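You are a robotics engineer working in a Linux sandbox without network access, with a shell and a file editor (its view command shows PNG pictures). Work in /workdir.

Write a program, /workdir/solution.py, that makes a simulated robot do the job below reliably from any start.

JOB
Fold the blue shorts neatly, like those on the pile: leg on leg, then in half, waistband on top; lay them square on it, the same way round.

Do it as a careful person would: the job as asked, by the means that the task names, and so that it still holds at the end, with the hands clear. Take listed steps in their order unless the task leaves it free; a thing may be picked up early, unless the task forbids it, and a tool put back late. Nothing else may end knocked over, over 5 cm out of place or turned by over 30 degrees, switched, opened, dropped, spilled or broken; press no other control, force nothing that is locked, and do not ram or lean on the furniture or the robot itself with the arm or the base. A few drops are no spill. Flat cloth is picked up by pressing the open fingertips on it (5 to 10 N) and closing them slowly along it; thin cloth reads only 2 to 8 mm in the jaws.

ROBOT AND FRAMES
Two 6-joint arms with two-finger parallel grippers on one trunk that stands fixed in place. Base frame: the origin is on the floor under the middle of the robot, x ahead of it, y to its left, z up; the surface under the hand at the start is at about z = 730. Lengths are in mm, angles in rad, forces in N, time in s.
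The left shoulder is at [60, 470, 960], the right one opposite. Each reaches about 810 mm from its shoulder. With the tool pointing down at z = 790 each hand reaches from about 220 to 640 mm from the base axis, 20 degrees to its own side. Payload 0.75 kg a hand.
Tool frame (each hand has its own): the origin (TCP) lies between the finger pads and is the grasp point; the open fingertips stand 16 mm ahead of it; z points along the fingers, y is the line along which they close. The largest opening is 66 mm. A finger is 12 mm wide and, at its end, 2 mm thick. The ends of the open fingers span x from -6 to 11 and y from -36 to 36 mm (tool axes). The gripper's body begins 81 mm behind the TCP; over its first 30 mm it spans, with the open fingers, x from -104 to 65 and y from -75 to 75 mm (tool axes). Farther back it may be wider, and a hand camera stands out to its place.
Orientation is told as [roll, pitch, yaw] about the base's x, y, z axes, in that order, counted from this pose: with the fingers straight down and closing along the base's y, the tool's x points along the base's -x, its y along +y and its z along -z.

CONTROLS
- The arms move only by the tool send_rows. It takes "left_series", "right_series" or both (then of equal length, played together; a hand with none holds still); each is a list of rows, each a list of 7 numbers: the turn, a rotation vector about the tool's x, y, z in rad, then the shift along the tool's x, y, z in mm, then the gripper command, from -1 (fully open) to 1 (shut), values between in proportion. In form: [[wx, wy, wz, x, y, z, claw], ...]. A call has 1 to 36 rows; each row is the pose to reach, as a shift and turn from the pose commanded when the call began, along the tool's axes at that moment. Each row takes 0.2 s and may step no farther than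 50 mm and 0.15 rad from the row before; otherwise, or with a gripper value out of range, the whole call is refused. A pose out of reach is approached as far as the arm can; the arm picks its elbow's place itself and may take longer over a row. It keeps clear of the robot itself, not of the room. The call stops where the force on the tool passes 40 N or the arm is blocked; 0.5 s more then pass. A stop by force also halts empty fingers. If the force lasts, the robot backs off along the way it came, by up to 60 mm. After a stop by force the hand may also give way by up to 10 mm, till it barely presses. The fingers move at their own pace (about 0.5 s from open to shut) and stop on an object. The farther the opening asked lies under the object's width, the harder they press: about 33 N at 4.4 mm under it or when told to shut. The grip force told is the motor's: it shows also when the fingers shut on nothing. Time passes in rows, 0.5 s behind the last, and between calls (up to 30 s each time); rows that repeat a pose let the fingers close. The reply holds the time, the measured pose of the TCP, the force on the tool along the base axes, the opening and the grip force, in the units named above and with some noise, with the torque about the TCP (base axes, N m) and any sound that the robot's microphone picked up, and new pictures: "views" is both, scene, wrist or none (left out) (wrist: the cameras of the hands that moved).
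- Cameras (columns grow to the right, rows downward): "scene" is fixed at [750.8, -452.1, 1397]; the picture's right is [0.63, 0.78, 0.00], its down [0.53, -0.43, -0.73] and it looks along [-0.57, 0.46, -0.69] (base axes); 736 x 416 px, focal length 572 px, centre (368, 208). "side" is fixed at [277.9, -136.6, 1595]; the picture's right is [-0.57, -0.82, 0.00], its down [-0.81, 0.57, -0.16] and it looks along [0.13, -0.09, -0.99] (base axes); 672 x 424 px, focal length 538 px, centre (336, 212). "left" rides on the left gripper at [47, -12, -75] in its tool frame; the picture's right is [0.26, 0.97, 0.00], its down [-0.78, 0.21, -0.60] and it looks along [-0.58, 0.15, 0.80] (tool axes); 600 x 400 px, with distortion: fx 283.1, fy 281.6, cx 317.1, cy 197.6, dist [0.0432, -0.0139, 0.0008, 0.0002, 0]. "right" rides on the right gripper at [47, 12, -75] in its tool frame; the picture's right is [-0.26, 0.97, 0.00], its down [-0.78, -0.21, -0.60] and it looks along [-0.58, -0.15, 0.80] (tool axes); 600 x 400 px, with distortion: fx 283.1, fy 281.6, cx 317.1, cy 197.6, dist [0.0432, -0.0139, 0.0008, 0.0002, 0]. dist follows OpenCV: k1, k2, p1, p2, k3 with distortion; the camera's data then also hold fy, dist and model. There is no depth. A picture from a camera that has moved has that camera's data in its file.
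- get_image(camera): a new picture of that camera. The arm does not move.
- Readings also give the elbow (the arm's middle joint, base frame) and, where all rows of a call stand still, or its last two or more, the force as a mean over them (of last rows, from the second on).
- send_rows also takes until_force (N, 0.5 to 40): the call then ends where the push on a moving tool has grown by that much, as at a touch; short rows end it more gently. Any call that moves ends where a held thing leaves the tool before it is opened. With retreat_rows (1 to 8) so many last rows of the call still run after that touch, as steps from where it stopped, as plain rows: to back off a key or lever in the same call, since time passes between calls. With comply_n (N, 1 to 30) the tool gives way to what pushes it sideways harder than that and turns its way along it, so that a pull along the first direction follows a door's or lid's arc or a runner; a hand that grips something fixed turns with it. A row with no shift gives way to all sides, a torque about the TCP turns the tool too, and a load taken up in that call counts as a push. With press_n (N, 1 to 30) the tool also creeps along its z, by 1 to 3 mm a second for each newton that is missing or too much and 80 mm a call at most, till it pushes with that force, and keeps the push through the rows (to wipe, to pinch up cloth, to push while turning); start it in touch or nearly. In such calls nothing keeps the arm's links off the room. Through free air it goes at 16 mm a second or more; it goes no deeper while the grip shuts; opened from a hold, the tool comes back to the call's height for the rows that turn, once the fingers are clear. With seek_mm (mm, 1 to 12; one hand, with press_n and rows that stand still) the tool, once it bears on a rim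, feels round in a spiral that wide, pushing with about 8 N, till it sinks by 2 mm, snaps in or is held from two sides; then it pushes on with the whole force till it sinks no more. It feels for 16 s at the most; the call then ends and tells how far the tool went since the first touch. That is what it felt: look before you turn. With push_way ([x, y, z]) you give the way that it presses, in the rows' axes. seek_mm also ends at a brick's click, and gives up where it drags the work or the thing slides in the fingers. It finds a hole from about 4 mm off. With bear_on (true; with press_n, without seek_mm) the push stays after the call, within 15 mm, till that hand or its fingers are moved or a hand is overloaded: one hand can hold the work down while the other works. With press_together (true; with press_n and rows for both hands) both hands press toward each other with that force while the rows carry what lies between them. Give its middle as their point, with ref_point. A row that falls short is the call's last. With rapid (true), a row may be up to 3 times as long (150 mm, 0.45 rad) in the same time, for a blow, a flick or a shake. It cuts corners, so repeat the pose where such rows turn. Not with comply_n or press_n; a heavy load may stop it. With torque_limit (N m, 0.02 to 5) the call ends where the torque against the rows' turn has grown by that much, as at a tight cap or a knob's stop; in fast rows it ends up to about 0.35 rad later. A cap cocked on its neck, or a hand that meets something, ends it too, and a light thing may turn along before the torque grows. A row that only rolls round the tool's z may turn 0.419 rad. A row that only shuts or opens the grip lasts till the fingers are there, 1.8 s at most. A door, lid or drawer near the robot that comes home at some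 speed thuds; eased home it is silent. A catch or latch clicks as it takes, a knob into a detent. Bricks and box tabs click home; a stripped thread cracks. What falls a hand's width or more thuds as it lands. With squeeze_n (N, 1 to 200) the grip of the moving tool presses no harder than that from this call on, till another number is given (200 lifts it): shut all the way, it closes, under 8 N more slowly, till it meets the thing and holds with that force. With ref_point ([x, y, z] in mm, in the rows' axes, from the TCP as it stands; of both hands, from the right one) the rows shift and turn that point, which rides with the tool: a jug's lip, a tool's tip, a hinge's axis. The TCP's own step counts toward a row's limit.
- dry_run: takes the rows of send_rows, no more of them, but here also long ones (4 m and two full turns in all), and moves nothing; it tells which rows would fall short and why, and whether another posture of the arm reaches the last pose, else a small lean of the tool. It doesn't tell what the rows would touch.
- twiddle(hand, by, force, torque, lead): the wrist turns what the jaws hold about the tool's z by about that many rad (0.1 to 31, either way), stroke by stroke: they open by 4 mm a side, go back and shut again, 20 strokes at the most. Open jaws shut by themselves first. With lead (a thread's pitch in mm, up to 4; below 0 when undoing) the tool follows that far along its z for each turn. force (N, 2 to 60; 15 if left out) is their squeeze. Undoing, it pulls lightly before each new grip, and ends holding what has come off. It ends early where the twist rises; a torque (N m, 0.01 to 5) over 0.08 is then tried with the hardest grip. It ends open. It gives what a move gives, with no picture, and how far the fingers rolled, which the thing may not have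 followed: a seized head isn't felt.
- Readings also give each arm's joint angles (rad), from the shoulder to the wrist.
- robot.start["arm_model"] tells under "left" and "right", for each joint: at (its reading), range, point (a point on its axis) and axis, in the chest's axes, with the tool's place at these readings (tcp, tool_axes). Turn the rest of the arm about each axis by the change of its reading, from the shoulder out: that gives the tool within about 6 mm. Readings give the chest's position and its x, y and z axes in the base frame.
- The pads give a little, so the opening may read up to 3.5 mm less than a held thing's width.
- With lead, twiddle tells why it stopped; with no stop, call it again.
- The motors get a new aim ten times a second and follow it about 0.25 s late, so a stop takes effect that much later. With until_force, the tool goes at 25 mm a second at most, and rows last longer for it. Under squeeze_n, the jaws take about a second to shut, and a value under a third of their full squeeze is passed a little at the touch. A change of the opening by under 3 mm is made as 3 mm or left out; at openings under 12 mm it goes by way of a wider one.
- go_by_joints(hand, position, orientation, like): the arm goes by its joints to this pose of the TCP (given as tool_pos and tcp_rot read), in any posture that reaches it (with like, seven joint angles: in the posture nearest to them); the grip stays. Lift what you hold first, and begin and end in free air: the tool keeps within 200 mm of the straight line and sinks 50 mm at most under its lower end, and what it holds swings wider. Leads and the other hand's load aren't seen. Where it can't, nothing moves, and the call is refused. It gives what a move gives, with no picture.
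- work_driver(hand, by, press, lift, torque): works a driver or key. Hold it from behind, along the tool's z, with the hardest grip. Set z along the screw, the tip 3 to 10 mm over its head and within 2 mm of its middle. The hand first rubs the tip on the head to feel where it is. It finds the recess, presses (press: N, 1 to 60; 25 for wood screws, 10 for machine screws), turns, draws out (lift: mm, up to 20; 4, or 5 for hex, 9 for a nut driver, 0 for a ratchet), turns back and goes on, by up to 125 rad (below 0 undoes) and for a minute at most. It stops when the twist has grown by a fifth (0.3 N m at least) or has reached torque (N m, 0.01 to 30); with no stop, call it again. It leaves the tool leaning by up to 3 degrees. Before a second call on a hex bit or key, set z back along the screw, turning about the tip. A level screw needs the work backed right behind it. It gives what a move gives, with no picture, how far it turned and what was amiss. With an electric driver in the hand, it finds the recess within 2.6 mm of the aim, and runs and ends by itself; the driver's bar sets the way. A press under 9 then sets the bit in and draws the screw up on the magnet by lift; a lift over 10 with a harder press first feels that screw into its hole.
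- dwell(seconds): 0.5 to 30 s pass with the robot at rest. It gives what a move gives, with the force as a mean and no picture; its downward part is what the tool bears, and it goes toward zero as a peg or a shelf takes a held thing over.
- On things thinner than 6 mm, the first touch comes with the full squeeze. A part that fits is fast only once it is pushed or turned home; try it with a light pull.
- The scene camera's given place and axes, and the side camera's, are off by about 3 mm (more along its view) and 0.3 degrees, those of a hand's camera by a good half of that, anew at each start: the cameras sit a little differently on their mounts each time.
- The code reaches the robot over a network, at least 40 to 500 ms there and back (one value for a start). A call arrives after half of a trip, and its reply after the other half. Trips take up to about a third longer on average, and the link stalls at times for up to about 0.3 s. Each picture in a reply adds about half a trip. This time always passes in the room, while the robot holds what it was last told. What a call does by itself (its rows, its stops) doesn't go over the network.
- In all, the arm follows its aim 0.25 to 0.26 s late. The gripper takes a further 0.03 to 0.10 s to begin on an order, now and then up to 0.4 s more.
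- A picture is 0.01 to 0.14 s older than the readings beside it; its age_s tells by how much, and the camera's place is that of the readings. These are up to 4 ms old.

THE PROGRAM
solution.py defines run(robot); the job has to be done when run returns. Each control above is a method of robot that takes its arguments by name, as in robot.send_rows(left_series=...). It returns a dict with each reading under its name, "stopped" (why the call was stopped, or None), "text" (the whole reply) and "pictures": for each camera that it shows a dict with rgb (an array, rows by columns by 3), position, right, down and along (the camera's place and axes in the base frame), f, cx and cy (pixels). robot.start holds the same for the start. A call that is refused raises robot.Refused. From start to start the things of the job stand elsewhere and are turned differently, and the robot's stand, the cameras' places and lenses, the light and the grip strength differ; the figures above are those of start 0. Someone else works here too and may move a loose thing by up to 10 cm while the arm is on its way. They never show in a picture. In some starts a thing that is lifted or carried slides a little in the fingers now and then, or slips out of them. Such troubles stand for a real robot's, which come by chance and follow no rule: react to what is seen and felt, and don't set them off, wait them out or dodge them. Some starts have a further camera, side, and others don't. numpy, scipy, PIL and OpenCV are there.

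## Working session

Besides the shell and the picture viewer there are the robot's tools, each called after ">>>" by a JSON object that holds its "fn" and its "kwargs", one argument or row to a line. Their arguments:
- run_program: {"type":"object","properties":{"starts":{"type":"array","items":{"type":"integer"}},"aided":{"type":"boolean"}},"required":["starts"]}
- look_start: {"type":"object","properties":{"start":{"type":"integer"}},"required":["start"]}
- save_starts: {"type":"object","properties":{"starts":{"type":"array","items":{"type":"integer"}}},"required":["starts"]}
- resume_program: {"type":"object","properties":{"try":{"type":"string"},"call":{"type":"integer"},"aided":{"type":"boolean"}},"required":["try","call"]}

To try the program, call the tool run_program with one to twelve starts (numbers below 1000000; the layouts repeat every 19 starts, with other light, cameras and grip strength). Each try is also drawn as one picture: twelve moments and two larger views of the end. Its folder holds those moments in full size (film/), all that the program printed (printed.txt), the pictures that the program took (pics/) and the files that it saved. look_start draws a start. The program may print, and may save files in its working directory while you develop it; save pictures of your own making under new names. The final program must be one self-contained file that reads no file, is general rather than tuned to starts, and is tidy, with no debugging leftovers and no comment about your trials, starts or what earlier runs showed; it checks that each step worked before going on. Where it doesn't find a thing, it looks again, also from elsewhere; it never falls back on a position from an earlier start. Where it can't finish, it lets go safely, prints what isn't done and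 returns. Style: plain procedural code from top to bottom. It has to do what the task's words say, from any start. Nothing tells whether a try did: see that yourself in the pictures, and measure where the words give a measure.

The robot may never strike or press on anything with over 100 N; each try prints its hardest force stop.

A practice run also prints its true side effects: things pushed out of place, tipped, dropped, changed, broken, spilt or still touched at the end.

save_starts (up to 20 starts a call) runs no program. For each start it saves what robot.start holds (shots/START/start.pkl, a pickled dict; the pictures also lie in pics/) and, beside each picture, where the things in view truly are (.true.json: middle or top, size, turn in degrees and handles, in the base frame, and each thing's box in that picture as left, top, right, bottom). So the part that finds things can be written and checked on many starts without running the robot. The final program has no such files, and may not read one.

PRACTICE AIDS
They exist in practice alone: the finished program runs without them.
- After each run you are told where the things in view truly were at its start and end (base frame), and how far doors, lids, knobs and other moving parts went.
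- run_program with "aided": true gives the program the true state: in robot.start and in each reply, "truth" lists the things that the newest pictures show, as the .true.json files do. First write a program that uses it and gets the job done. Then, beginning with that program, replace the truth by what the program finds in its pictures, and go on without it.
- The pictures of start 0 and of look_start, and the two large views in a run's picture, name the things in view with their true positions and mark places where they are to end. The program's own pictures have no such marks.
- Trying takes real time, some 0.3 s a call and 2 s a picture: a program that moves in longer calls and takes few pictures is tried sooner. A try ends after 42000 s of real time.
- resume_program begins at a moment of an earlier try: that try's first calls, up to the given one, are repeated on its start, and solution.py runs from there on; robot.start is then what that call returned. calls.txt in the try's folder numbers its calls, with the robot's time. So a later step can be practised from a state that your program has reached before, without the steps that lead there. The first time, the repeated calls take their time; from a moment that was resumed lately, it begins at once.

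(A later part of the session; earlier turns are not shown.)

```bash
cd /workdir; sed -n 310,405p fin/a.py; cat fin/log.py; cat fin/res.py; cat fin/noside.py fin/v0.py
```

```text
        if len(chosen) < 15:
            return None
        shift = shift_onto(chosen, outline, pose, gate / 5, shift)
    return shift


def calibrate(views, pose):
    """Fits the errors of all cameras and joints, and the pose of the spread shorts, to the shorts' edges. Also tells the misfit."""
    cameras = sorted({view["camera"] for view in views})
    doubts = [ARM_DOUBT if camera in HANDS else MOUNT_DOUBT for camera in cameras]
    cuts = np.cumsum([len(doubt) for doubt in doubts])

    def unpack(x):
        *parts, shift = np.split(x, cuts)
        return {camera: part * doubt for camera, part, doubt in zip(cameras, parts, doubts)}, pose + shift * [5, 5, 0.02]

    def misfits(x, chosen):
        errors, shorts = unpack(x)
        found = [on_plane(view, lines, TABLE + 3, errors[view["camera"]]) for view, lines in zip(views, chosen)]
        return [(outside(SPREAD, local(shorts, places)), span) for places, span in found]

    def residuals(x, chosen, weight):
        return np.concatenate([weight * gap / (span + 0.5) for gap, span in misfits(x, chosen)] + [x[:-3]])

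    x = np.zeros(cuts[-1] + 3)
    every = [view["lines"]["blue"][::1 + len(view["lines"]["blue"]) // 100] for view in views]
    for gate, weight in ((70, 0.1), (12, 0.3)):
        chosen = [lines[(np.abs(gap) < gate) & (span < 3.5)] for lines, (gap, span) in zip(every, misfits(x, every))]
        x = least_squares(residuals, x, loss="soft_l1", max_nfev=25, args=(chosen, weight)).x
    return *unpack(x), np.median(np.abs(np.concatenate([gap for gap, _ in misfits(x, every)])))


# ---------------------------------------------------------------- reach

def pointing(yaw, tilt=0.0, toward=0.0):
    """The tool whose fingers close across the direction yaw, tilted from straight down towards a direction."""
    return turn(tilt * at_height(unit(toward - np.pi / 2), 0)) @ turn([0, 0, yaw]) @ FINGERS_DOWN


def bearing(hand, place):
    return np.arctan2(place[1] - SHOULDER[hand][1], place[0] - SHOULDER[hand][0])


def spare_reach(hand, tip, tool):
    """By how much the wrist stays inside the space that shoulder and elbow can bring it to."""
    wrist = tip - 216 * tool[:, 2] - SHOULDER[hand]
    out, up = np.hypot(wrist[0], wrist[1]), wrist[2]
    if np.arctan2(up, out) > 0.152:
        return 604 - np.hypot(out, up)
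    return 300 - np.hypot(max(out - 302.4, 0), up - 46.3)


def first_in_reach(hand, tip, tools, margin):
    return tools[np.argmax([min(spare_reach(hand, tip, tool), margin) for tool in tools])]


def leaning(hand, tip, yaw, level=False):
    """The most upright tool that reaches the point and clears the robot; with level, both fingertips stay at one height."""
    toward, tilts = bearing(hand, tip), np.arange(0, 0.86 if level else 1.45, 0.01)
    by_the_trunk = tip[0] < 255 and tip[2] < 880 and spare_reach(hand, tip, FINGERS_DOWN) > 40
    if by_the_trunk and not (level and abs(np.sin(yaw)) > 0.8):
        toward, tilts = np.pi, [min((255 - tip[0]) / 105, 0.6)]
    towards = [toward]
    if level:
        square = yaw if np.cos(toward - yaw) > 0 else yaw + np.pi
        towards = square + np.array([0, 0.15, 0.3, 0.5]) * np.arcsin(np.sin(toward - square))
    for way in towards:
        tool = first_in_reach(hand, tip, [pointing(yaw, tilt, way) for tilt in tilts], 26 if level else 16)
        if spare_reach(hand, tip, tool) >= 22:
            break
    return tool


def within_reach(hand, tip, tool):
    """The tool, leant away from the shoulder as far as the reach needs."""
    axis = at_height(unit(bearing(hand, tip) - np.pi / 2), 0)
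    return first_in_reach(hand, tip, [turn(tilt * axis) @ tool for tilt in np.arange(0, 0.6, 0.01)], 16)


# ---------------------------------------------------------------- moving

def take_bearings(hand):
    """Starts the hand's plan afresh from where it stands."""
    (tip, tool), (true_tip, true_tool) = reading(hand, state["reply"]), where(hand)
    state["aim"][hand] = (tip, tool)
    state["plan"][hand] = (true_tip, true_tool, state["plan"][hand][2])
    state["trim"][hand] = (tip - true_tip, tool @ true_tool.T)


def play(robot, paths, views=None, **options):
    """Runs rows of (fingertip place, tool, opening) for each hand."""
    count = max(len(path) for path in paths.values())
    paths = {hand: path + path[-1:] * (count - len(path)) for hand, path in paths.items()}
    for first in range(0, count, 36):
        series = {"views": views} if views and first + 36 >= count else {}
        for hand, path in paths.items():


# ======== dev wrapper ========
import time, pickle, sys, functools
DBG = {"n": 0, "t0": time.time(), "last": None}
np.set_printoptions(suppress=True, precision=1, linewidth=200)
def P(*a):
    with open("log.txt", "a") as f: print(*a, file=f)
def deg(p): return None if p is None else np.round(np.asarray(p) * [1, 1, 57.3], 1)
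def truth():
    r = DBG.get("truth") or []
    t = [t for t in r if t["name"] == "blue shorts"]
    return np.array(t[0]["own_corners"])[:, :2] if t else np.full((4, 2), np.nan)
class Spy:
    def __init__(s, robot): s.r, s.start, s.Refused = robot, robot.start, robot.Refused
    def __getattr__(s, name):
        def call(**k):
            r = getattr(s.r, name)(**k); DBG["n"] += 1
            if r.get("truth"): DBG["truth"] = r["truth"]
            if r.get("pictures"):
                d = {a: b for a, b in r.items() if a != "pictures"}; d["pictures"] = {c: {a: b for a, b in p.items() if a != "rgb"} for c, p in r["pictures"].items()}
                with open("replies.pkl", "ab") as f: pickle.dump((DBG["n"], DBG.get("stage"), d), f)
            if name == "send_rows":
                old, state["reply"] = state["reply"], r; note([h for h in HANDS if h + "_series" in k])
            return r
        return call
def note(hands):
    r = state["reply"]; names = []; f = sys._getframe(3)
    while f and f.f_code.co_name != "run": names.append(f.f_code.co_name); f = f.f_back
    s = f"[{DBG['n']}] {'<'.join(n for n in names if n not in ('call', 'play', 'move', 'carry', 'wrapped', 'go_to'))[:30]} t={r['t']:.1f} real={time.time()-DBG['t0']:.0f}" + (f" STOP={r['stopped']}" if r["stopped"] else "")
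    for h in hands:
        p, R = where(h); c = state["plan"][h]
        s += f" | {h[0]} {p.round().astype(int)} d={(p-c[0]).round().astype(int)} tilt={np.degrees(np.arccos(min(-R[2,2],1))):.0f} roll={np.degrees(R[2,1]):.1f} Fz={r[h+'_force'][2]} w={r[h+'_grip_width']}/{r[h+'_gripper_force']:.0f}"
    for t in (r.get("truth") or []):
        if t.get("name") == "blue shorts": k = f"{np.array(t['own_corners']).astype(int).tolist()} neck {np.array(t['neck']).astype(int)} top {t['top_z']}"
        elif "folded" in t.get("name", ""): k = f"{t['centre']} {t['yaw'] + 90}"
        else: continue
        if k != DBG.get(t["name"]): s += "\n      T " + t["name"][:11] + " " + k
        DBG[t["name"]] = k
    ex = " | ".join(l for l in r["text"].split("\n") if not l.startswith(("left_", "right_", "chest", "t:")) and "joints allow" not in l and not (l.startswith("stops so far") and not r["stopped"]))
    if ex: s += "\n      TEXT " + ex[:400]
    P(s)
def keep(name, **k):
    P("KEEP", name, "after call", DBG["n"]); DBG["stage"] = name
    pickle.dump(({a: b for a, b in state.items() if a != "reply"}, k, DBG["n"], state["reply"]["t"], {a: b for a, b in state["reply"].items() if a != "pictures"}), open(name + ".pkl", "wb"))
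def spy_on(name, after):
    f = globals()[name]
    def wrapped(*a, **k):
        r = f(*a, **k); after(r, *a); return r
    globals()[name] = wrapped
def seen(tag, pose): P("SEEN", tag, deg(pose), "corners", local(pose, truth()).round().tolist())
spy_on("calibrate", lambda r, *a: P("calibrate", deg(r[1]), round(r[2], 2)))
spy_on("survey", lambda r, *a: (P("survey", deg(r[0]), "pile", world(r[1], MIDDLE), deg(r[1])), keep("surveyed", shorts=r[0], pile=r[1])))
spy_on("mismatch", lambda r, *a: P("mismatch", a[1], round(r, 3), sys._getframe(2).f_code.co_name))
spy_on("locate", lambda r, *a: P("PILE", a[2], world(r, MIDDLE), deg(r)[2]) if a[3] is FOLDED else seen("locate " + a[2], r))
spy_on("offset_seen", lambda r, *a: P("offset", a[1], r))
spy_on("far_half", lambda r, *a: seen("far half", r))
spy_on("turn_spread", lambda r, *a: keep("turned", shorts=r))
spy_on("fold_leg_on_leg", lambda r, *a: (seen("HALVED", r), keep("halved", halved=r)))
spy_on("turn_back", lambda r, *a: (seen("BACK", r), keep("back", halved=r)))
spy_on("push_pile", lambda r, *a: P("PUSHED from", deg(a[1]), "goal", deg(a[2]), "got", deg(r)))
spy_on("push_along", lambda r, *a: P("STROKE side", a[2], "from", world(a[1][0], MIDDLE), deg(a[1][0])[2], "to", world(a[1][-1], MIDDLE), deg(a[1][-1])[2]))
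spy_on("fetch_pile", lambda r, *a: keep("fetched", pile=r, halved=a[2], home=a[1]))
spy_on("lift_fold_line", lambda r, *a: (P("TIPS", r[1], [state["reply"][h + "_grip_width"] for h in HANDS]), keep("held", halved=r[0], spots=r[1])))
spy_on("lay_on_pile", lambda r, *a: keep("laid", pile=r))
spy_on("overhangs", lambda r, *a: (P("OVER", [(n, round(v)) for n, v in r.items()]), seen("PACKET", a[1]), P("NECK", local(a[1], [t["neck"][:2] for t in DBG.get("truth", []) if t["name"] == "blue shorts"] or [(0, 0)]).round()), keep("measured", pile=a[1])))
spy_on("pile_beneath", lambda r, *a: P("BENEATH", r - a[1]))
spy_on("steered", lambda r, *a: P("STEER from", world(a[0], MIDDLE), deg(a[0])[2], "home", world(a[1], MIDDLE), deg(a[1])[2], "plan", world(r[6], MIDDLE), deg(r[6])[2], world(r[-1], MIDDLE), deg(r[-1])[2]))
spy_on("evidence", lambda r, *a: P("LEFTBEHIND", round(float(r.mean()), 2), r.round().astype(int).T.tolist()) if sys._getframe(2).f_code.co_name == "has_both_legs" else None)
_print = print
def print(*a, **k):
    if not k: P("PRINT", *a)
    _print(*a, **k)
KEY = {KEYS}
plain_run = run
def run(robot):
    k = KEY.get(tuple(round(v) for v in robot.start["left_tool_pos"]), -1)
    v = VARIANTS.get(k, {}); P("VARIANT", k, v); globals().update(v)
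    plain_run(Spy(robot))


# ======== resume wrapper ========
import json, fcntl, os
whole_run = run
def run(robot):
    if robot.start["t"] < 5: return whole_run(robot)
    with open("/workdir/fin/queue.json", "r+") as f:
        fcntl.flock(f, fcntl.LOCK_EX); q = json.load(f); v = q.pop(0); f.seek(0); f.truncate(); json.dump(q, f)
    P("VARIANT", v); src = "/workdir/runs/" + v.pop("src"); code = v.pop("code"); stage = v.pop("stage"); globals().update(v)
    st, k, n, t, r = pickle.load(open(f"{src}/{stage}.pkl", "rb")); state.update(st); state["reply"] = robot.start
    env = dict(globals()); env.update(pickle.load(open(src + "/fetched.pkl", "rb"))[1]); env.update(k); env["robot"] = Spy(robot)
    try:
        exec(open("/workdir/fin/" + code).read(), env)
    except Failed as why:
        print("FAILED", why)


class Spy(Spy):
    def __init__(s, robot):
        super().__init__(robot); s.start = dict(s.start, pictures={c: p for c, p in s.start["pictures"].items() if c != "side"})
    def __getattr__(s, name):
        f = super().__getattr__(name)
        def call(**k):
            r = f(**k)
            return dict(r, pictures={c: p for c, p in r["pictures"].items() if c != "side"}) if r.get("pictures") else r
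        return call
_measure = measure
def measure(robot, pile):
    r = _measure(robot, pile); robot.get_image(camera="side"); keep("measured", pile=r[0]); return r
VARIANTS = {}
```

```bash
cd /workdir; ls runs/042_start214; cat runs/042_start214/printed.txt | cut -c1-250; cat runs/042_start214/log.txt | cut -c1-260 | tail -60
```

```text
calls.txt
film
film.png
log.txt
pics
printed.txt
replies.pkl
solution.py
surveyed.pkl
turned.pkl
The shorts don't lie neatly folded on the pile: a move ended early (out of reach)
VARIANT -1 {}
[1] shoot<survey t=1.8 real=8 | l [340 188 981] d=[ 0 -2  1] tilt=0 roll=-0.1 Fz=3.0 w=66.0/0 | r [ 340 -190  973] d=[ 0  0 -7] tilt=1 roll=-0.6 Fz=0.7 w=66.0/0
      T blue shorts [[210, 375, 737], [207, -259, 736], [686, -143, 737], [688, 250, 741]] neck [688  56 732] top 749.0
      T folded red  [383.0, -555.0, 754.0] -1.0
      T folded grey [375.0, -555.0, 738.0] -3.0
[2] shoot<survey t=6.0 real=24 | l [559 230 982] d=[-1  0  2] tilt=17 roll=16.9 Fz=-2.4 w=66.0/0 | r [ 557 -230  983] d=[-3  0  3] tilt=17 roll=-17.0 Fz=-2.1 w=66.0/0
[3] shoot<survey t=9.0 real=36 | l [ 434  250 1087] d=[  4   0 -13] tilt=2 roll=-1.1 Fz=-3.1 w=66.0/0 | r [ 434 -250 1089] d=[  4   0 -11] tilt=1 roll=0.8 Fz=-3.7 w=66.0/0
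[4] shoot<survey t=11.9 real=46 | l [ 295  429 1098] d=[ 5 -1 -2] tilt=12 roll=-5.4 Fz=3.2 w=66.0/0 | r [ 294 -429 1097] d=[ 4  1 -3] tilt=12 roll=5.4 Fz=2.7 w=66.0/0
calibrate [211.4  56.   -0.5] 0.55
survey [211.4  56.   -0.5] pile [ 381.8 -553.9] [ 244.6 -393.8   -0.7]
KEEP surveyed after call 5
[6] hover<slide<turn_spread t=19.0 real=69 | l [621 166 763] d=[-1  8  8] tilt=19 roll=0.9 Fz=3.0 w=51.1/0 | r [ 338 -130  762] d=[ 6 -4  7] tilt=1 roll=-0.4 Fz=2.4 w=51.1/0
mismatch blue 0.0 slide
[7] settle<slide<turn_spread t=21.3 real=79 | l [622 160 756] d=[0 2 1] tilt=21 roll=0.3 Fz=3.0 w=51.1/0 | r [ 332 -125  758] d=[0 1 3] tilt=0 roll=0.3 Fz=3.2 w=51.1/0
[8] touch<slide<turn_spread t=23.9 real=249 | l [629 155 738] d=[ 6 -3  8] tilt=23 roll=0.3 Fz=8.3 w=49.0/1 | r [ 332 -124  732] d=[ 0  2 -6] tilt=1 roll=0.5 Fz=12.1 w=49.3/0
      T blue shorts [[218, 375, 734], [208, -255, 736], [687, -145, 736], [693, 244, 741]] neck [691  51 732] top 748.0
[9] slide<turn_spread t=28.2 real=495 | l [664 298 737] d=[  0 -13   5] tilt=17 roll=-0.8 Fz=7.1 w=48.7/0 | r [ 647 -120  738] d=[-9  0 14] tilt=40 roll=-0.2 Fz=5.3 w=49.0/0
      T blue shorts [[220, 209, 735], [651, -293, 733], [899, 106, 735], [653, 409, 739]] neck [778 261 732] top 748.0
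[10] release<slide<turn_spread t=30.1 real=537 | l [654 310 788] d=[-10  -2 -22] tilt=14 roll=0.8 Fz=-3.7 w=49.0/0 | r [ 642 -129  787] d=[-14  -9 -17] tilt=37 roll=-0.2 Fz=-4.3 w=49.0/0
      T blue shorts [[220, 208, 735], [651, -293, 734], [899, 112, 735], [649, 407, 740]] neck [776 265 732] top 748.0
[11] shoot<look<locate<turn_spread t=33.2 real=546 | l [ 438  274 1014] d=[-2 -6 -6] tilt=5 roll=1.9 Fz=0.6 w=66.0/0 | r [ 427 -282 1015] d=[-13  -2  -5] tilt=5 roll=-2.3 Fz=1.1 w=66.0/0
mismatch blue 0.0 locate
SEEN locate blue [434.3 -62.7  42.4] corners [[24.0, 344.0], [5.0, -316.0], [461.0, -185.0], [475.0, 202.0]]
[13] hover<slide<turn_spread t=38.4 real=559 | l [368 214 764] d=[ 2 -6  9] tilt=1 roll=0.9 Fz=2.0 w=49.9/0 | r [570 -77 761] d=[-12  -9   6] tilt=33 roll=15.9 Fz=2.9 w=49.9/0
mismatch blue 0.0 slide
[14] settle<slide<turn_spread t=40.8 real=565 | l [365 218 757] d=[ 0 -2  2] tilt=0 roll=-0.1 Fz=2.3 w=49.9/0 | r [583 -67 756] d=[1 1 1] tilt=34 roll=16.5 Fz=2.9 w=49.9/0
[15] touch<slide<turn_spread t=42.9 real=606 | l [366 218 735] d=[ 1 -2 -3] tilt=0 roll=0.3 Fz=13.0 w=50.2/1 | r [591 -63 744] d=[ 9  5 18] tilt=36 roll=17.6 Fz=10.9 w=49.0/0
      T blue shorts [[221, 208, 736], [647, -289, 734], [899, 112, 735], [649, 407, 740]] neck [776 265 732] top 748.0
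[16] slide<turn_spread t=47.1 real=907 | l [ 330 -148  741] d=[ 3  4 15] tilt=32 roll=0.5 Fz=6.8 w=49.9/0 | r [ 692 -166  739] d=[-1  4 16] tilt=46 roll=0.0 Fz=5.9 w=49.9/0
      T blue shorts [[247, -257, 735], [845, -298, 732], [782, 190, 735], [389, 212, 740]] neck [584 203 732] top 767.0
[17] release<slide<turn_spread t=49.1 real=1029 | l [ 320 -138  785] d=[ -7  14 -24] tilt=29 roll=0.4 Fz=-4.5 w=49.9/0 | r [ 686 -170  788] d=[ -7  -1 -15] tilt=44 roll=0.2 Fz=-4.3 w=49.9/0
      T blue shorts [[243, -255, 734], [852, -298, 732], [782, 190, 735], [389, 212, 740]] neck [584 203 732] top 765.0
[18] shoot<look<locate<turn_spread t=52.6 real=1041 | l [ 432  282 1013] d=[-8  2 -7] tilt=4 roll=1.8 Fz=-2.9 w=66.0/0 | r [ 435 -274 1015] d=[-5  6 -5] tilt=5 roll=-1.9 Fz=-3.4 w=66.0/0
mismatch blue 0.0 locate
SEEN locate blue [ 564.3 -278.    86.7] corners [[4.0, 322.0], [-3.0, -288.0], [480.0, -190.0], [479.0, 203.0]]
KEEP turned after call 19
[20] hover<pinch<grip_corners<fold_ t=56.9 real=1058 | l [398 191 767] d=[-3  1 12] tilt=2 roll=2.4 Fz=2.4 w=34.1/0 | r [ 259 -225  768] d=[ 0  7 13] tilt=3 roll=-3.3 Fz=2.9 w=34.1/0
offset left [-0.3 -3.5]
offset right [-2.   4.2]
[21] settle<pinch<grip_corners<fold t=59.3 real=1064 | l [397 190 757] d=[-4  3  2] tilt=2 roll=2.0 Fz=2.8 w=34.1/0 | r [ 257 -229  758] d=[ 0 -1  3] tilt=2 roll=-2.5 Fz=3.9 w=34.1/0
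[22] settle<pinch<grip_corners<fold t=61.2 real=1071 | l [400 188 754] d=[-1  1 -1] tilt=3 roll=2.6 Fz=2.1 w=34.1/0
[23] touch<pinch<grip_corners<fold_ t=63.3 real=1126 | l [404 186 735] d=[ 3  0 -2] tilt=3 roll=3.2 Fz=8.0 w=33.8/0 | r [ 258 -230  731] d=[ 0 -2 -6] tilt=3 roll=-2.5 Fz=6.4 w=34.1/0
      T blue shorts [[243, -254, 733], [852, -298, 732], [782, 190, 735], [394, 210, 739]] neck [584 203 732] top 765.0
[24] shut<pinch<grip_corners<fold_l t=64.5 real=1188 | l [406 186 736] d=[ 5 -1 -1] tilt=3 roll=3.2 Fz=8.0 w=7.1/33 | r [ 258 -229  731] d=[ 1 -1 -6] tilt=3 roll=-2.7 Fz=11.9 w=0.0/26
      T blue shorts [[244, -251, 732], [857, -295, 732], [774, 191, 736], [395, 207, 744]] neck [577 202 732] top 760.0
[25] release<grip_corners<fold_leg_ t=66.2 real=1245 | r [ 259 -229  731] d=[ 1 -1  6] tilt=3 roll=-2.9 Fz=5.5 w=13.0/0
      T blue shorts [[244, -253, 733], [857, -295, 732], [774, 191, 736], [395, 207, 744]] neck [577 202 732] top 760.0
[26] release<grip_corners<fold_leg_ t=67.3 real=1286 | r [ 258 -228  731] d=[ 13  -1 -79] tilt=3 roll=-2.6 Fz=2.0 w=22.3/0
      T blue shorts [[246, -253, 733], [857, -295, 732], [774, 191, 736], [395, 207, 744]] neck [577 202 732] top 760.0
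      TEXT right hand out of reach, approached as far as the arm can: row 1 (row 1: the arm would meet the robot's body; short by 7.0 mm and 0.017 rad)
[27] release<grip_corners<fold_leg_ t=68.4 real=1321 | r [ 259 -229  732] d=[ 14  -2 -79] tilt=3 roll=-2.9 Fz=1.0 w=40.0/0
      T blue shorts [[256, -254, 733], [857, -295, 732], [774, 191, 736], [395, 207, 744]] neck [577 202 732] top 760.0
      TEXT right hand out of reach, approached as far as the arm can: row 1 (row 1: the arm would meet the robot's body; short by 40.0 mm and 0.0 rad)
PRINT The shorts don't lie neatly folded on the pile: a move ended early (out of reach)
[28] release<let_go t=69.6 real=1361 | l [404 187 735] d=[  3   0 -80] tilt=3 roll=2.6 Fz=1.9 w=33.2/1 | r [ 258 -230  731] d=[ -2  -1 -85] tilt=3 roll=-2.5 Fz=-1.0 w=47.1/0
      T blue shorts [[259, -255, 736], [857, -295, 732], [774, 191, 735], [398, 211, 737]] neck [577 202 732] top 760.0
      TEXT right hand out of reach, approached as far as the arm can: row 2 (row 2: the arm would meet the robot's body; short by 6.0 mm and 0.0 rad)
[29] release<let_go t=70.9 real=1403 | l [395 193 800] d=[ -7   7 -15] tilt=1 roll=0.8 Fz=-3.5 w=50.2/0 | r [ 256 -233  808] d=[-4 -4 -9] tilt=2 roll=-2.2 Fz=-3.9 w=50.2/0
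      T blue shorts [[244, -250, 732], [857, -295, 732], [774, 191, 736], [393, 211, 739]] neck [578 202 732] top 760.0
[30] let_go t=73.6 real=1410 | l [ 340  331 1031] d=[ 0  1 -9] tilt=1 roll=-0.4 Fz=-3.0 w=64.2/0 | r [ 338 -331 1034] d=[-2 -1 -6] tilt=1 roll=0.7 Fz=-3.3 w=66.0/0
```

```bash
cd /workdir; for s in 213 215; do echo == $s; cat runs/042_start$s/printed.txt; sed -n '/KEEP back/,/KEEP fetched/p' runs/042_start$s/log.txt | grep -v "T blue" | cut -c1-230; done
```

```text
== 213
Pushing the pile was cut short: a move ended early (stopped in row 3 (right hand): the force on the tool passed its limit at 46 N (the readings are from after the stop); the commanded pose is now the measured one)
The shorts don't lie neatly folded on the pile: their left edge is 29 mm off the pile's
KEEP back after call 40
[41] shoot<look<locate<locate_top t=117.6 real=1945 | r [ 286 -524 1085] d=[-4 -2  5] tilt=2 roll=0.3 Fz=-3.4 w=64.0/0
mismatch red 0.007 locate
PILE red [ 368.9 -478.6] 3.0
STEER from [ 368.9 -478.6] 3.0 home [ 382.6 -206.4] 3.6 plan [ 377.4 -315.3] 3.5 [ 382.6 -206.4] 3.6
[43] push_along<push_pile<fetch_pil t=123.0 real=1957 | r [ 358 -665  754] d=[-4  1 12] tilt=18 roll=2.0 Fz=2.4 w=64.0/0
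[44] push_along<push_pile<fetch_pil t=125.1 real=1964 | r [ 370 -587  733] d=[ 3 -8  0] tilt=17 roll=-1.0 Fz=4.9 w=64.0/0
      T folded grey [370.0, -435.0, 738.0] 2.0
      T folded red  [378.0, -428.0, 754.0] 5.0
[45] push_along<push_pile<fetch_pil t=126.9 real=1971 | r [ 373 -518  733] d=[2 6 0] tilt=18 roll=0.4 Fz=4.1 w=64.0/0
      T folded grey [374.0, -367.0, 738.0] 4.0
      T folded red  [380.0, -358.0, 754.0] 6.0
[46] push_along<push_pile<fetch_pil t=128.4 real=1977 | r [ 374 -469  733] d=[1 0 0] tilt=17 roll=0.2 Fz=3.3 w=64.0/0
      T folded grey [375.0, -318.0, 738.0] 4.0
      T folded red  [382.0, -309.0, 754.0] 6.0
[47] push_along<push_pile<fetch_pil t=130.4 real=1982 | r [ 363 -510  884] d=[-8  4 -9] tilt=17 roll=2.0 Fz=-3.7 w=64.0/0
STROKE side -1 from [ 368.9 -478.6] 3.0 to [ 377.4 -315.3] 3.5
[48] shoot<look<locate<locate_top<p t=134.2 real=1990 | r [ 288 -356 1080] d=[-2 -1  0] tilt=2 roll=-1.2 Fz=-4.6 w=64.0/0
mismatch red 0.002 locate
PILE red [ 379.9 -309.8] 6.2
STEER from [ 379.9 -309.8] 6.2 home [ 382.6 -206.4] 3.6 plan [ 380.9 -247.7] 4.6 [ 382.5 -206.4] 3.6
[50] push_along<push_pile<fetch_pil t=139.9 real=2005 | r [ 385 -494  745] d=[1 4 3] tilt=17 roll=-0.1 Fz=2.6 w=64.0/0
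[51] push_along<push_pile<fetch_pil t=141.9 real=2013 | r [ 384 -437  734] d=[ 3 -4  1] tilt=17 roll=-0.7 Fz=2.6 w=64.0/0
      T folded grey [378.0, -283.0, 738.0] 6.0
      T folded red  [384.0, -276.0, 754.0] 8.0
[52] push_along<push_pile<fetch_pil t=143.7 real=2025 | r [ 380 -395  733] d=[ 0 -4  0] tilt=17 roll=-0.2 Fz=15.0 w=64.3/1
      T folded grey [378.0, -243.0, 738.0] 5.0
      T folded red  [385.0, -235.0, 754.0] 7.0
[53] push_along<push_pile<fetch_pil t=145.3 real=2029 STOP=stopped in row 3 (right hand): the force on the tool passed its limit at 46 N (the readings are from after the stop); the commanded pose is now the measured one | r [ 381 
      T folded grey [379.0, -231.0, 738.0] 4.0
      T folded red  [385.0, -222.0, 754.0] 7.0
      TEXT stops so far: 1, the hardest at 46 N | stopped in row 3 (right hand): the force on the tool passed its limit at 46 N (the readings are from after the stop); the commanded pose is now the measured one
PRINT Pushing the pile was cut short: a move ended early (stopped in row 3 (right hand): the force on the tool passed its limit at 46 N (the readings are from after the stop); the commanded pose is now the measured one)
[54] push_along<push_pile<fetch_pil t=147.2 real=2033 | r [ 373 -437  883] d=[ -5  -3 -10] tilt=16 roll=0.8 Fz=-4.6 w=64.0/0
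STROKE side -1 from [ 379.9 -309.8] 6.2 to [ 382.5 -206.4] 3.6
[55] shoot<look<locate<locate_top<p t=151.0 real=2042 | r [ 292 -253 1080] d=[ 2 -7  0] tilt=3 roll=-0.8 Fz=-4.6 w=64.0/0
mismatch red 0.012 locate
PILE red [ 384.  -215.4] 6.4
PUSHED from [ 221.7 -327.6    3. ] goal [234.  -56.9   3.6] got [228.2 -73.4   6.4]
KEEP fetched after call 56
== 215
Pushing the pile was cut short: a move ended early (stopped in row 3 (right hand): the force on the tool passed its limit at 41 N (the readings are from after the stop); the commanded pose is now the measured one)
KEEP back after call 39
[40] shoot<look<locate<locate_top t=98.6 real=1800 | r [ 284 -606 1086] d=[-6  5  6] tilt=1 roll=0.5 Fz=-5.4 w=63.8/0
mismatch red 0.0 locate
PILE red [ 362.8 -570. ] -1.0
STEER from [ 362.8 -570. ] -1.0 home [ 381.7 -218.4] 3.2 plan [ 376.7 -359.2] 4.6 [ 381.8 -218.4] 3.3
[42] push_along<push_pile<fetch_pil t=103.0 real=1809 | r [ 342 -757  752] d=[-1 -1 10] tilt=17 roll=-2.1 Fz=2.4 w=63.8/0
[43] push_along<push_pile<fetch_pil t=105.1 real=1815 | r [ 362 -666  734] d=[  0 -12   1] tilt=17 roll=0.1 Fz=3.3 w=63.5/0
      T folded grey [361.0, -517.0, 738.0] -1.0
      T folded red  [370.0, -507.0, 754.0] 1.0
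[44] push_along<push_pile<fetch_pil t=106.6 real=1822 | r [ 375 -587  734] d=[ 4 -3  1] tilt=17 roll=-0.4 Fz=-0.1 w=63.8/1
      T folded grey [362.0, -434.0, 738.0] 4.0
      T folded red  [369.0, -428.0, 754.0] 6.0
[45] push_along<push_pile<fetch_pil t=108.1 real=1829 | r [ 381 -512  734] d=[5 1 1] tilt=18 roll=-0.6 Fz=1.7 w=63.8/1
      T folded grey [364.0, -361.0, 738.0] 5.0
      T folded red  [371.0, -354.0, 754.0] 7.0
[46] push_along<push_pile<fetch_pil t=109.8 real=1834 | r [ 367 -542  881] d=[ -8  16 -12] tilt=20 roll=2.1 Fz=-3.8 w=63.8/0
      T folded red  [372.0, -350.0, 754.0] 7.0
      T folded grey [364.0, -357.0, 738.0] 5.0
STROKE side -1 from [ 362.8 -570. ] -1.0 to [ 376.7 -359.2] 4.6
[47] shoot<look<locate<locate_top<p t=113.3 real=1843 | r [ 283 -384 1077] d=[-7 15 -3] tilt=2 roll=1.3 Fz=-4.2 w=63.8/0
mismatch red 0.0 locate
PILE red [ 372.2 -347.2] 6.6
STEER from [ 372.2 -347.2] 6.6 home [ 381.7 -218.4] 3.2 plan [ 376.3 -269.9] 1.4 [ 380.3 -218.4] 3.1
[49] push_along<push_pile<fetch_pil t=117.9 real=1855 | r [ 382 -523  743] d=[ 5 12  1] tilt=18 roll=0.3 Fz=2.6 w=63.8/0
[50] push_along<push_pile<fetch_pil t=119.6 real=1861 | r [ 371 -472  734] d=[  4 -10   1] tilt=17 roll=-1.0 Fz=5.7 w=63.8/0
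      T folded grey [365.0, -322.0, 738.0] 4.0
      T folded red  [373.0, -314.0, 754.0] 5.0
[51] push_along<push_pile<fetch_pil t=121.1 real=1869 | r [ 369 -412  734] d=[ 1 -2  1] tilt=17 roll=0.7 Fz=15.5 w=63.8/0
      T folded grey [370.0, -267.0, 738.0] -1.0
      T folded red  [380.0, -256.0, 754.0] 0.0
[52] push_along<push_pile<fetch_pil t=122.5 real=1875 STOP=stopped in row 3 (right hand): the force on the tool passed its limit at 41 N (the readings are from after the stop); the commanded pose is now the measured one | r [ 369 
      T folded grey [375.0, -241.0, 738.0] 2.0
      T folded red  [383.0, -232.0, 754.0] 3.0
      TEXT stops so far: 1, the hardest at 41 N | stopped in row 3 (right hand): the force on the tool passed its limit at 41 N (the readings are from after the stop); the commanded pose is now the measured one
PRINT Pushing the pile was cut short: a move ended early (stopped in row 3 (right hand): the force on the tool passed its limit at 41 N (the readings are from after the stop); the commanded pose is now the measured one)
[53] push_along<push_pile<fetch_pil t=124.2 real=1880 | r [ 360 -431  887] d=[-6  2 -7] tilt=18 roll=2.0 Fz=-4.3 w=65.7/0
STROKE side -1 from [ 372.2 -347.2] 6.6 to [ 380.3 -218.4] 3.1
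[54] shoot<look<locate<locate_top<p t=127.5 real=1888 | r [ 282 -258 1080] d=[-8  0  0] tilt=1 roll=-0.1 Fz=-5.2 w=65.7/0
mismatch red 0.0 locate
PILE red [ 384.3 -228.6] 2.9
PUSHED from [ 226.5 -409.2   -1. ] goal [234.  -68.    3.2] got [237.5 -77.3   2.9]
KEEP fetched after call 55
```

```bash
cd /workdir; for s in 213 210; do echo == $s; grep -n "SEEN HALVED\|SEEN BACK" runs/042_start$s/log.txt; sed -n '/KEEP fetched/,/KEEP laid/p' runs/042_start$s/log.txt | grep -v "T folded" | cut -c1-230; done
```

```text
== 213
65:SEEN HALVED [ 383.9 -280.6   90.7] corners [[11.0, -318.0], [14.0, -318.0], [470.0, -190.0], [484.0, -184.0]]
80:SEEN BACK [232.4 293.    0.7] corners [[-0.0, -322.0], [2.0, -322.0], [464.0, -192.0], [474.0, -188.0]]
KEEP fetched after call 56
[57] hover<pinch<lift_fold_line<lay t=156.0 real=2065 | l [458 287 756] d=[-3  5 -2] tilt=4 roll=-4.0 Fz=3.8 w=45.6/0 | r [465  21 755] d=[-2 -7 -3] tilt=36 roll=8.7 Fz=2.7 w=44.8/0
offset left [26.8 -1.5]
offset right [-11.7   4.7]
[58] settle<pinch<lift_fold_line<la t=158.7 real=2105 | l [461 279 757] d=[ 1 -1 -1] tilt=5 roll=-5.0 Fz=2.6 w=45.6/0 | r [468  33 756] d=[ 1 -1 -2] tilt=35 roll=8.8 Fz=3.3 w=44.8/0
[59] touch<pinch<lift_fold_line<lay t=160.9 real=2148 | l [462 278 733] d=[ 1 -1 -7] tilt=5 roll=-5.0 Fz=16.6 w=45.9/1 | r [471  39 738] d=[4 4 9] tilt=36 roll=9.4 Fz=6.1 w=44.3/0
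      T blue shorts [[236, -29, 742], [238, -29, 732], [699, 107, 733], [709, 111, 749]] neck [693 298 741] top 756.0
[60] shut<pinch<lift_fold_line<lay_ t=163.0 real=2225 | l [467 259 735] d=[ 6  0 -4] tilt=5 roll=-5.3 Fz=12.2 w=8.9/34 | r [478  56 737] d=[11  0  8] tilt=36 roll=9.7 Fz=8.9 w=3.0/33
      T blue shorts [[251, -29, 743], [252, -29, 732], [697, 106, 733], [708, 109, 748]] neck [696 298 740] top 757.0
[61] lift_fold_line<lay_on_pile t=164.7 real=2297 | l [467 257 741] d=[ 0 -2 -1] tilt=1 roll=-0.5 Fz=3.2 w=7.3/29 | r [479  52 739] d=[ 1 -3 -3] tilt=25 roll=18.0 Fz=0.7 w=2.7/33
      T blue shorts [[251, -29, 744], [251, -29, 732], [697, 106, 733], [708, 109, 748]] neck [696 298 740] top 760.0
[62] release<lift_fold_line<lay_on_ t=166.1 real=2342 | l [467 256 740] d=[ 0 -3 -2] tilt=0 roll=-0.4 Fz=1.8 w=12.4/1 | r [480  52 739] d=[ 2 -4 -3] tilt=25 roll=18.3 Fz=2.3 w=13.8/0
      T blue shorts [[250, -30, 744], [250, -29, 732], [697, 106, 733], [708, 109, 748]] neck [696 298 740] top 759.0
[63] release<lift_fold_line<lay_on_ t=168.8 real=2414 | l [460 300 808] d=[ -6  -4 -19] tilt=2 roll=0.2 Fz=-3.8 w=50.5/0 | r [477  18 801] d=[ -2  -7 -26] tilt=22 roll=16.8 Fz=-3.6 w=50.2/0
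      T blue shorts [[248, -27, 744], [249, -29, 732], [697, 106, 734], [706, 112, 750]] neck [698 299 738] top 756.0
[64] shoot<look<locate<lift_fold_li t=171.6 real=2423 | l [ 381  362 1011] d=[ 1 -8 -9] tilt=5 roll=0.8 Fz=-5.4 w=64.0/0 | r [ 387  -79 1008] d=[  7   1 -12] tilt=9 roll=-0.7 Fz=-1.9 w=65.9/0
mismatch blue 0.013 locate
SEEN locate blue [233.5 292.3   1.4] corners [[7.0, -320.0], [8.0, -322.0], [459.0, -198.0], [468.0, -192.0]]
[66] hover<pinch<lift_fold_line<lay t=176.4 real=2440 | l [462 280 757] d=[ 1 -2 -1] tilt=4 roll=-4.3 Fz=1.8 w=51.0/0 | r [474  34 764] d=[3 2 6] tilt=39 roll=9.0 Fz=2.3 w=52.1/0
offset left [ -2.2 -11.6]
offset right [4.3 6.2]
[67] settle<pinch<lift_fold_line<la t=179.1 real=2449 | l [464 269 761] d=[ 2 -1  3] tilt=5 roll=-4.9 Fz=2.6 w=51.0/0 | r [471  36 759] d=[ 0 -1  1] tilt=39 roll=8.7 Fz=3.5 w=52.1/0
[68] settle<pinch<lift_fold_line<la t=181.1 real=2453 | l [462 271 759] d=[0 1 1] tilt=4 roll=-4.3 Fz=1.9 w=51.0/0
[69] touch<pinch<lift_fold_line<lay t=183.2 real=2492 | l [462 271 732] d=[ 1  1 -7] tilt=4 roll=-4.3 Fz=16.9 w=51.0/0 | r [473  42 739] d=[ 2  5 12] tilt=41 roll=9.0 Fz=4.3 w=51.3/0
[70] touch<pinch<lift_fold_line<lay t=184.8 real=2545 | r [474  42 739] d=[ 3  5 12] tilt=40 roll=9.5 Fz=10.2 w=52.1/0
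[71] shut<pinch<lift_fold_line<lay_ t=187.3 real=2640 | l [468 252 734] d=[ 6  5 -6] tilt=5 roll=-4.5 Fz=11.9 w=3.8/33 | r [479  61 738] d=[ 9  0 11] tilt=40 roll=9.6 Fz=6.7 w=6.8/22
      T blue shorts [[254, -17, 744], [253, -22, 732], [696, 107, 734], [705, 114, 750]] neck [697 302 738] top 762.0
[72] has_both_legs<lift_fold_line<l t=189.3 real=2728 | r [474  71 747] d=[ -5 -10 -25] tilt=28 roll=20.6 Fz=-3.0 w=6.2/20
      T blue shorts [[255, -17, 744], [254, -22, 732], [696, 107, 734], [706, 114, 749]] neck [696 302 738] top 770.0
LEFTBEHIND -0.76 [[-1, -1, -1, -1, -1], [-1, -1, -1, -1, 0], [-1, -1, -1, -1, 0], [-1, -1, -1, -1, 0], [-1, -1, -1, -1, 0], [-1, -1, -1, -1, 0], [-1, -1, -1, 0, 0], [-1, -1, -1, 0, 0], [-1, -1, -1, 0, 0]]
[73] lift_fold_line<lay_on_pile t=192.0 real=2831 | l [460 255 850] d=[ -8   3 -20] tilt=3 roll=0.8 Fz=-5.3 w=3.5/32 | r [474  56 841] d=[ -5  -4 -29] tilt=23 roll=17.4 Fz=-4.1 w=5.9/20
      T blue shorts [[297, -11, 743], [274, 1, 733], [668, 134, 734], [675, 143, 747]] neck [639 326 737] top 878.0
TIPS {'left': array([233.4, -45.8]), 'right': array([ 240. , -237.7])} [3.5, 5.9]
KEEP held after call 73
mismatch red 0.0 lay_on_pile
[74] lay_on_pile t=194.8 real=2901 | l [ 467  249 1013] d=[ -1  -3 -23] tilt=3 roll=0.7 Fz=-5.7 w=3.5/33 | r [ 481   63 1008] d=[  2   2 -29] tilt=37 roll=26.7 Fz=-4.2 w=6.2/20
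      T blue shorts [[398, -2, 824], [397, 147, 732], [513, 234, 734], [547, 130, 786]] neck [547 319 826] top 1042.0
[75] lead<lay_on_pile t=198.6 real=2998 | l [ 523  -84 1007] d=[-4  0 -7] tilt=49 roll=-36.9 Fz=-2.1 w=3.5/33 | r [ 552 -284 1025] d=[ 1 -1 11] tilt=1 roll=-0.7 Fz=-5.9 w=2.4/32
      T blue shorts [[563, -311, 846], [462, -4, 732], [563, -145, 737], [597, -216, 795]] neck [589 -25 808] top 1056.0
[76] lead<lay_on_pile t=200.5 real=3046 | l [519 -84 940] d=[4 1 3] tilt=44 roll=-33.2 Fz=-0.5 w=3.5/33 | r [ 545 -285  922] d=[  5  -1 -15] tilt=2 roll=-0.6 Fz=1.0 w=2.4/33
      T blue shorts [[549, -309, 741], [462, -5, 731], [583, -146, 731], [611, -183, 738]] neck [586   5 750] top 960.0
[77] lead<lay_on_pile t=203.8 real=3151 | l [ 292 -108  804] d=[ 0  2 -6] tilt=10 roll=-9.5 Fz=-0.4 w=3.5/33 | r [ 319 -310  827] d=[ 3 -1 17] tilt=3 roll=1.2 Fz=-0.3 w=2.4/33
      T blue shorts [[470, -347, 765], [456, -10, 731], [564, -133, 734], [540, -228, 773]] neck [508 -33 781] top 855.0
[78] lead<lay_on_pile t=205.5 real=3204 | l [ 277 -112  782] d=[3 0 4] tilt=10 roll=-9.3 Fz=2.9 w=3.5/33 | r [ 300 -311  786] d=[2 1 8] tilt=1 roll=0.5 Fz=3.5 w=2.4/33
      T blue shorts [[463, -349, 769], [454, -12, 731], [552, -129, 734], [528, -228, 775]] neck [493 -33 783] top 816.0
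[79] lead<lay_on_pile t=206.9 real=3242 | l [ 276 -112  778] d=[1 0 0] tilt=9 roll=-9.0 Fz=1.6 w=3.5/33 | r [ 296 -312  778] d=[-2 -1  0] tilt=0 roll=-0.2 Fz=1.7 w=2.4/33
      T blue shorts [[461, -349, 769], [453, -12, 731], [552, -129, 736], [525, -230, 775]] neck [492 -35 783] top 809.0
[80] release<lay_on_pile t=213.8 real=3402 | l [ 276 -112  778] d=[2 0 0] tilt=9 roll=-8.9 Fz=0.8 w=13.5/0 | r [ 295 -312  777] d=[-3  0 -1] tilt=1 roll=-0.2 Fz=1.6 w=14.3/0
      T blue shorts [[461, -349, 769], [453, -12, 731], [550, -129, 734], [525, -229, 774]] neck [493 -35 782] top 805.0
[81] release<lay_on_pile t=216.3 real=3450 | l [260 -60 836] d=[ -8   3 -27] tilt=7 roll=-6.5 Fz=-3.8 w=56.2/0 | r [ 296 -365  853] d=[ -8  -4 -10] tilt=2 roll=-1.0 Fz=-4.3 w=55.6/0
      T blue shorts [[445, -346, 771], [453, -12, 731], [550, -133, 741], [516, -230, 774]] neck [496 -35 781] top 799.0
KEEP laid after call 81
== 210
66:SEEN HALVED [ 392.9 -272.6   91.2] corners [[12.0, -324.0], [15.0, -317.0], [472.0, -190.0], [484.0, -189.0]]
80:SEEN BACK [239.9 279.8   1.3] corners [[-4.0, -315.0], [-1.0, -307.0], [463.0, -184.0], [474.0, -183.0]]
KEEP fetched after call 56
[57] hover<pinch<lift_fold_line<lay t=145.1 real=2049 | l [465 273 759] d=[-3  2  1] tilt=5 roll=-4.5 Fz=3.4 w=45.9/0 | r [486  12 754] d=[ 9 -5 -4] tilt=46 roll=1.7 Fz=3.6 w=44.9/0
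offset left [-7.2 -9.2]
offset right [ 2.9 10. ]
[58] settle<pinch<lift_fold_line<la t=147.6 real=2066 | l [468 264 757] d=[ 0  2 -1] tilt=5 roll=-4.8 Fz=1.6 w=45.9/0 | r [478  26 755] d=[ 1  0 -3] tilt=46 roll=5.1 Fz=3.1 w=44.9/0
[59] touch<pinch<lift_fold_line<lay t=149.6 real=2110 | l [469 262 731] d=[ 1  0 -8] tilt=5 roll=-5.1 Fz=13.7 w=46.1/1 | r [482  33 739] d=[ 5  6 13] tilt=48 roll=5.8 Fz=5.5 w=44.3/0
      T blue shorts [[243, -34, 742], [246, -27, 732], [707, 107, 732], [718, 108, 746]] neck [698 297 743] top 756.0
[60] shut<pinch<lift_fold_line<lay_ t=151.5 real=2186 | l [475 242 732] d=[ 7  0 -7] tilt=6 roll=-5.6 Fz=10.9 w=8.8/24 | r [488  49 740] d=[12  2 15] tilt=47 roll=6.4 Fz=11.9 w=6.1/15
      T blue shorts [[270, -36, 743], [265, -28, 732], [707, 107, 732], [718, 108, 746]] neck [698 297 742] top 758.0
[61] has_both_legs<lift_fold_line<l t=153.5 real=2290 | r [486  67 758] d=[ -2  -2 -14] tilt=29 roll=21.9 Fz=-1.3 w=4.2/33
      T blue shorts [[283, -34, 743], [277, -27, 732], [704, 103, 732], [713, 102, 747]] neck [700 294 743] top 786.0
LEFTBEHIND -0.52 [[-1, -1, -1, -1, -1], [-1, -1, -1, -1, -1], [-1, -1, -1, -1, -1], [-1, -1, -1, -1, -1], [-1, -1, -1, -1, -1], [-1, -1, -1, -1, 0], [0, -1, -1, -1, 0], [1, 1, 1, 0, 0], [1, 1, 1, 1, 1]]
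[62] lift_fold_line<lay_on_pile t=155.9 real=2389 | l [471 242 848] d=[ -4   0 -22] tilt=2 roll=0.6 Fz=-5.3 w=4.5/8 | r [483  49 838] d=[ -5  -1 -32] tilt=25 roll=18.5 Fz=-4.3 w=4.2/33
      T blue shorts [[336, -46, 741], [327, -39, 732], [667, 100, 732], [670, 97, 747]] neck [665 290 741] top 869.0
TIPS {'left': array([234.2, -43.6]), 'right': array([ 242.8, -236.1])} [4.5, 4.2]
KEEP held after call 62
mismatch red 0.0 lay_on_pile
[63] lay_on_pile t=158.3 real=2455 | l [ 477  238 1017] d=[  2  -3 -19] tilt=1 roll=0.6 Fz=-4.9 w=4.5/9 | r [ 491   54 1003] d=[  3   5 -33] tilt=38 roll=26.7 Fz=-4.6 w=4.2/34
      T blue shorts [[435, -21, 827], [470, -7, 807], [491, 106, 775], [539, 105, 779]] neck [503 286 803] top 1038.0
[64] lead<lay_on_pile t=161.9 real=2540 | l [ 517  -82 1010] d=[-7 -7 -4] tilt=49 roll=-37.1 Fz=-2.1 w=4.4/8 | r [ 547 -269 1018] d=[-7  6  4] tilt=3 roll=3.0 Fz=-5.4 w=4.0/33
      T blue shorts [[535, -360, 871], [546, -349, 846], [543, -233, 781], [611, -213, 791]] neck [540 -45 794] top 1055.0
[65] lead<lay_on_pile t=163.6 real=2579 | l [516 -78 942] d=[ 2 -1  5] tilt=42 roll=-32.5 Fz=0.3 w=4.4/9 | r [ 545 -277  922] d=[  1  -1 -15] tilt=1 roll=-0.2 Fz=-1.1 w=4.0/33
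      T blue shorts [[536, -353, 773], [559, -338, 749], [543, -212, 731], [604, -196, 739]] neck [529 -26 732] top 961.0
[66] lead<lay_on_pile t=166.7 real=2667 | l [ 294 -103  805] d=[ 3  3 -5] tilt=9 roll=-8.9 Fz=-0.3 w=4.3/8 | r [ 323 -306  823] d=[ 3 -1 13] tilt=2 roll=0.2 Fz=-1.0 w=4.0/33
      T blue shorts [[428, -379, 746], [458, -371, 757], [538, -240, 761], [541, -254, 778]] neck [523 -59 780] top 859.0
[67] lead<lay_on_pile t=168.1 real=2720 | l [ 276 -110  781] d=[ 4 -2  3] tilt=9 roll=-8.9 Fz=3.1 w=4.4/9 | r [ 306 -306  787] d=[4 2 9] tilt=1 roll=0.3 Fz=3.0 w=4.0/33
      T blue shorts [[426, -378, 745], [452, -372, 758], [531, -242, 763], [532, -256, 780]] neck [515 -62 783] top 825.0
[68] lead<lay_on_pile t=169.3 real=2771 | l [ 274 -108  776] d=[ 1  0 -2] tilt=9 roll=-8.4 Fz=3.3 w=4.5/9 | r [ 303 -307  782] d=[1 0 4] tilt=0 roll=0.1 Fz=5.6 w=4.2/33
      T blue shorts [[426, -378, 745], [452, -373, 758], [529, -242, 763], [530, -256, 780]] neck [513 -62 782] top 819.0
[69] release<lay_on_pile t=175.1 real=2978 | l [ 271 -108  774] d=[-2  1 -4] tilt=8 roll=-7.9 Fz=2.7 w=14.6/0 | r [ 300 -308  779] d=[-2  0  1] tilt=0 roll=0.0 Fz=1.8 w=14.0/0
      T blue shorts [[427, -377, 743], [452, -372, 757], [529, -242, 763], [531, -256, 779]] neck [513 -60 780] top 815.0
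[70] release<lay_on_pile t=177.6 real=3053 | l [260 -55 834] d=[ -7   4 -29] tilt=6 roll=-5.6 Fz=-3.7 w=56.3/0 | r [ 297 -358  854] d=[-12  -1  -9] tilt=2 roll=-0.3 Fz=-3.8 w=56.0/0
      T blue shorts [[415, -375, 752], [439, -368, 763], [521, -241, 764], [519, -252, 782]] neck [514 -58 778] top 794.0
KEEP laid after call 70
```

```bash
cd /workdir; ls runs/042_start213/pics | grep png | tail -42; cat dev/sheet.py; cat dev/t_left2.py
```

```text
035_left.png
035_right.png
035_scene.png
036_left.png
036_right.png
036_scene.png
042_left.png
042_right.png
044_scene.png
045_left.png
045_right.png
054_left.png
054_right.png
055_scene.png
056_right.png
057_scene.png
064_right.png
066_scene.png
073_right.png
074_scene.png
075_left.png
075_right.png
083_left.png
083_right.png
085_scene.png
086_left.png
086_right.png
093_right.png
094_left.png
094_right.png
094_scene.png
105_left.png
105_right.png
106_right.png
107_scene.png
108_side.png
111_right.png
112_scene.png
119_right.png
120_scene.png
126_right.png
128_scene.png
import sys, cv2, numpy as np, os
out=sys.argv[1]; cols=int(sys.argv[2]); W=int(sys.argv[3]); ims=[]
for f in sys.argv[4:]:
    im=cv2.imread(f)
    H=int(W*0.64); s=min(W/im.shape[1],H/im.shape[0])
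    im=cv2.resize(im,None,fx=s,fy=s,interpolation=cv2.INTER_AREA if s<1 else cv2.INTER_CUBIC)
    c=np.zeros((H,W,3),'u1'); c[:im.shape[0],:im.shape[1]]=im[:H,:W]
    cv2.putText(c,os.path.basename(f)[:-4],(5,18),0,0.6,(0,255,255),2); ims.append(c)
while len(ims)%cols: ims.append(np.zeros_like(ims[0]))
cv2.imwrite(out,np.vstack([np.hstack(ims[k:k+cols]) for k in range(0,len(ims),cols)]))
import sys; sys.path.insert(0,'/workdir/dev'); import replay as R, numpy as np, cv2, os, re, pickle, glob
S=R.module(); tiles=[]
def reps(run):
    out=[]; f=open(f'/workdir/runs/{run}/replies.pkl','rb')
    while True:
        try: out.append(pickle.load(f))
        except EOFError: break
    pre=sorted({os.path.basename(p)[:3] for p in glob.glob(f'/workdir/runs/{run}/pics/*.png')})[-len(out):]
    return [(n,stage,p,r) for (n,stage,r),p in zip(out,pre)]
for arg in sys.argv[1:]:
    run,_,src=arg.partition(':'); k=R.load(S,src or run,'fetched'); halved=k['halved']
    L=open(f'/workdir/runs/{run}/log.txt').read().split('\n')
    for l in L:
        m=re.match(r'\[(\d+)\] has_both_legs',l)
        if not m: continue
        it=[x for x in reps(run) if x[0]==int(m.group(1))]
        if not it: continue
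        v=[v for v in R.views(S,run,it) if v['camera']=='right'][0]; im=it[0][3]['pictures']['right']['rgb']
        S.state['reply']=it[0][3]; tip,tool=S.where('right')
        pose=np.r_[tip[:2],halved[2]]
        U=np.arange(-60,60,0.3); N=np.arange(50,-70,-0.3); g=S.grid(U,N).transpose(1,0,2)
        top=np.dstack([S.sample(v,im[...,c],S.world(pose,g),tip[2]-5) for c in (2,1,0)]).astype('u1').copy()
        for u in range(-50,60,10):
            for n in range(-60,50,10): cv2.circle(top,(int((u+60)/.3),int((50-n)/.3)),3 if u==n==0 else 1,(0,255,255),-1)
        w=re.search(r'\| r .*w=(\S+)',l).group(1)
        e=S.evidence([v],'blue',S.world(pose,S.grid(np.arange(-10.,0,2),np.arange(-32.,-15,2))),tip[2]-5)
        print(run,m.group(1),w,(e<-0.5).mean()); cv2.putText(top,f'{run[:3]}:{m.group(1)} {w} z{tip[2]-730:.0f} e{e.mean():.2f}',(5,18),0,0.55,(0,255,255),2); tiles.append(top)
while len(tiles)%4: tiles.append(np.zeros_like(tiles[0]))
cv2.imwrite('/workdir/pics/s.png',np.vstack([np.hstack(tiles[k:k+4]) for k in range(0,len(tiles),4)]))
```

```bash
cd /workdir; R=runs/042_start213/pics; Q=runs/042_start210/pics; ls $Q | grep png | sed -n '38,52p'; python dev/sheet.py pics/s.png 3 600 $R/075_right.png $R/086_right.png $R/093_right.png $R/094_right.png $R/094_scene.png $R/094_left.png
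```

```text
053_right.png
054_scene.png
055_right.png
056_scene.png
063_right.png
065_scene.png
072_right.png
073_scene.png
074_left.png
074_right.png
079_right.png
080_left.png
080_right.png
080_scene.png
091_left.png
```

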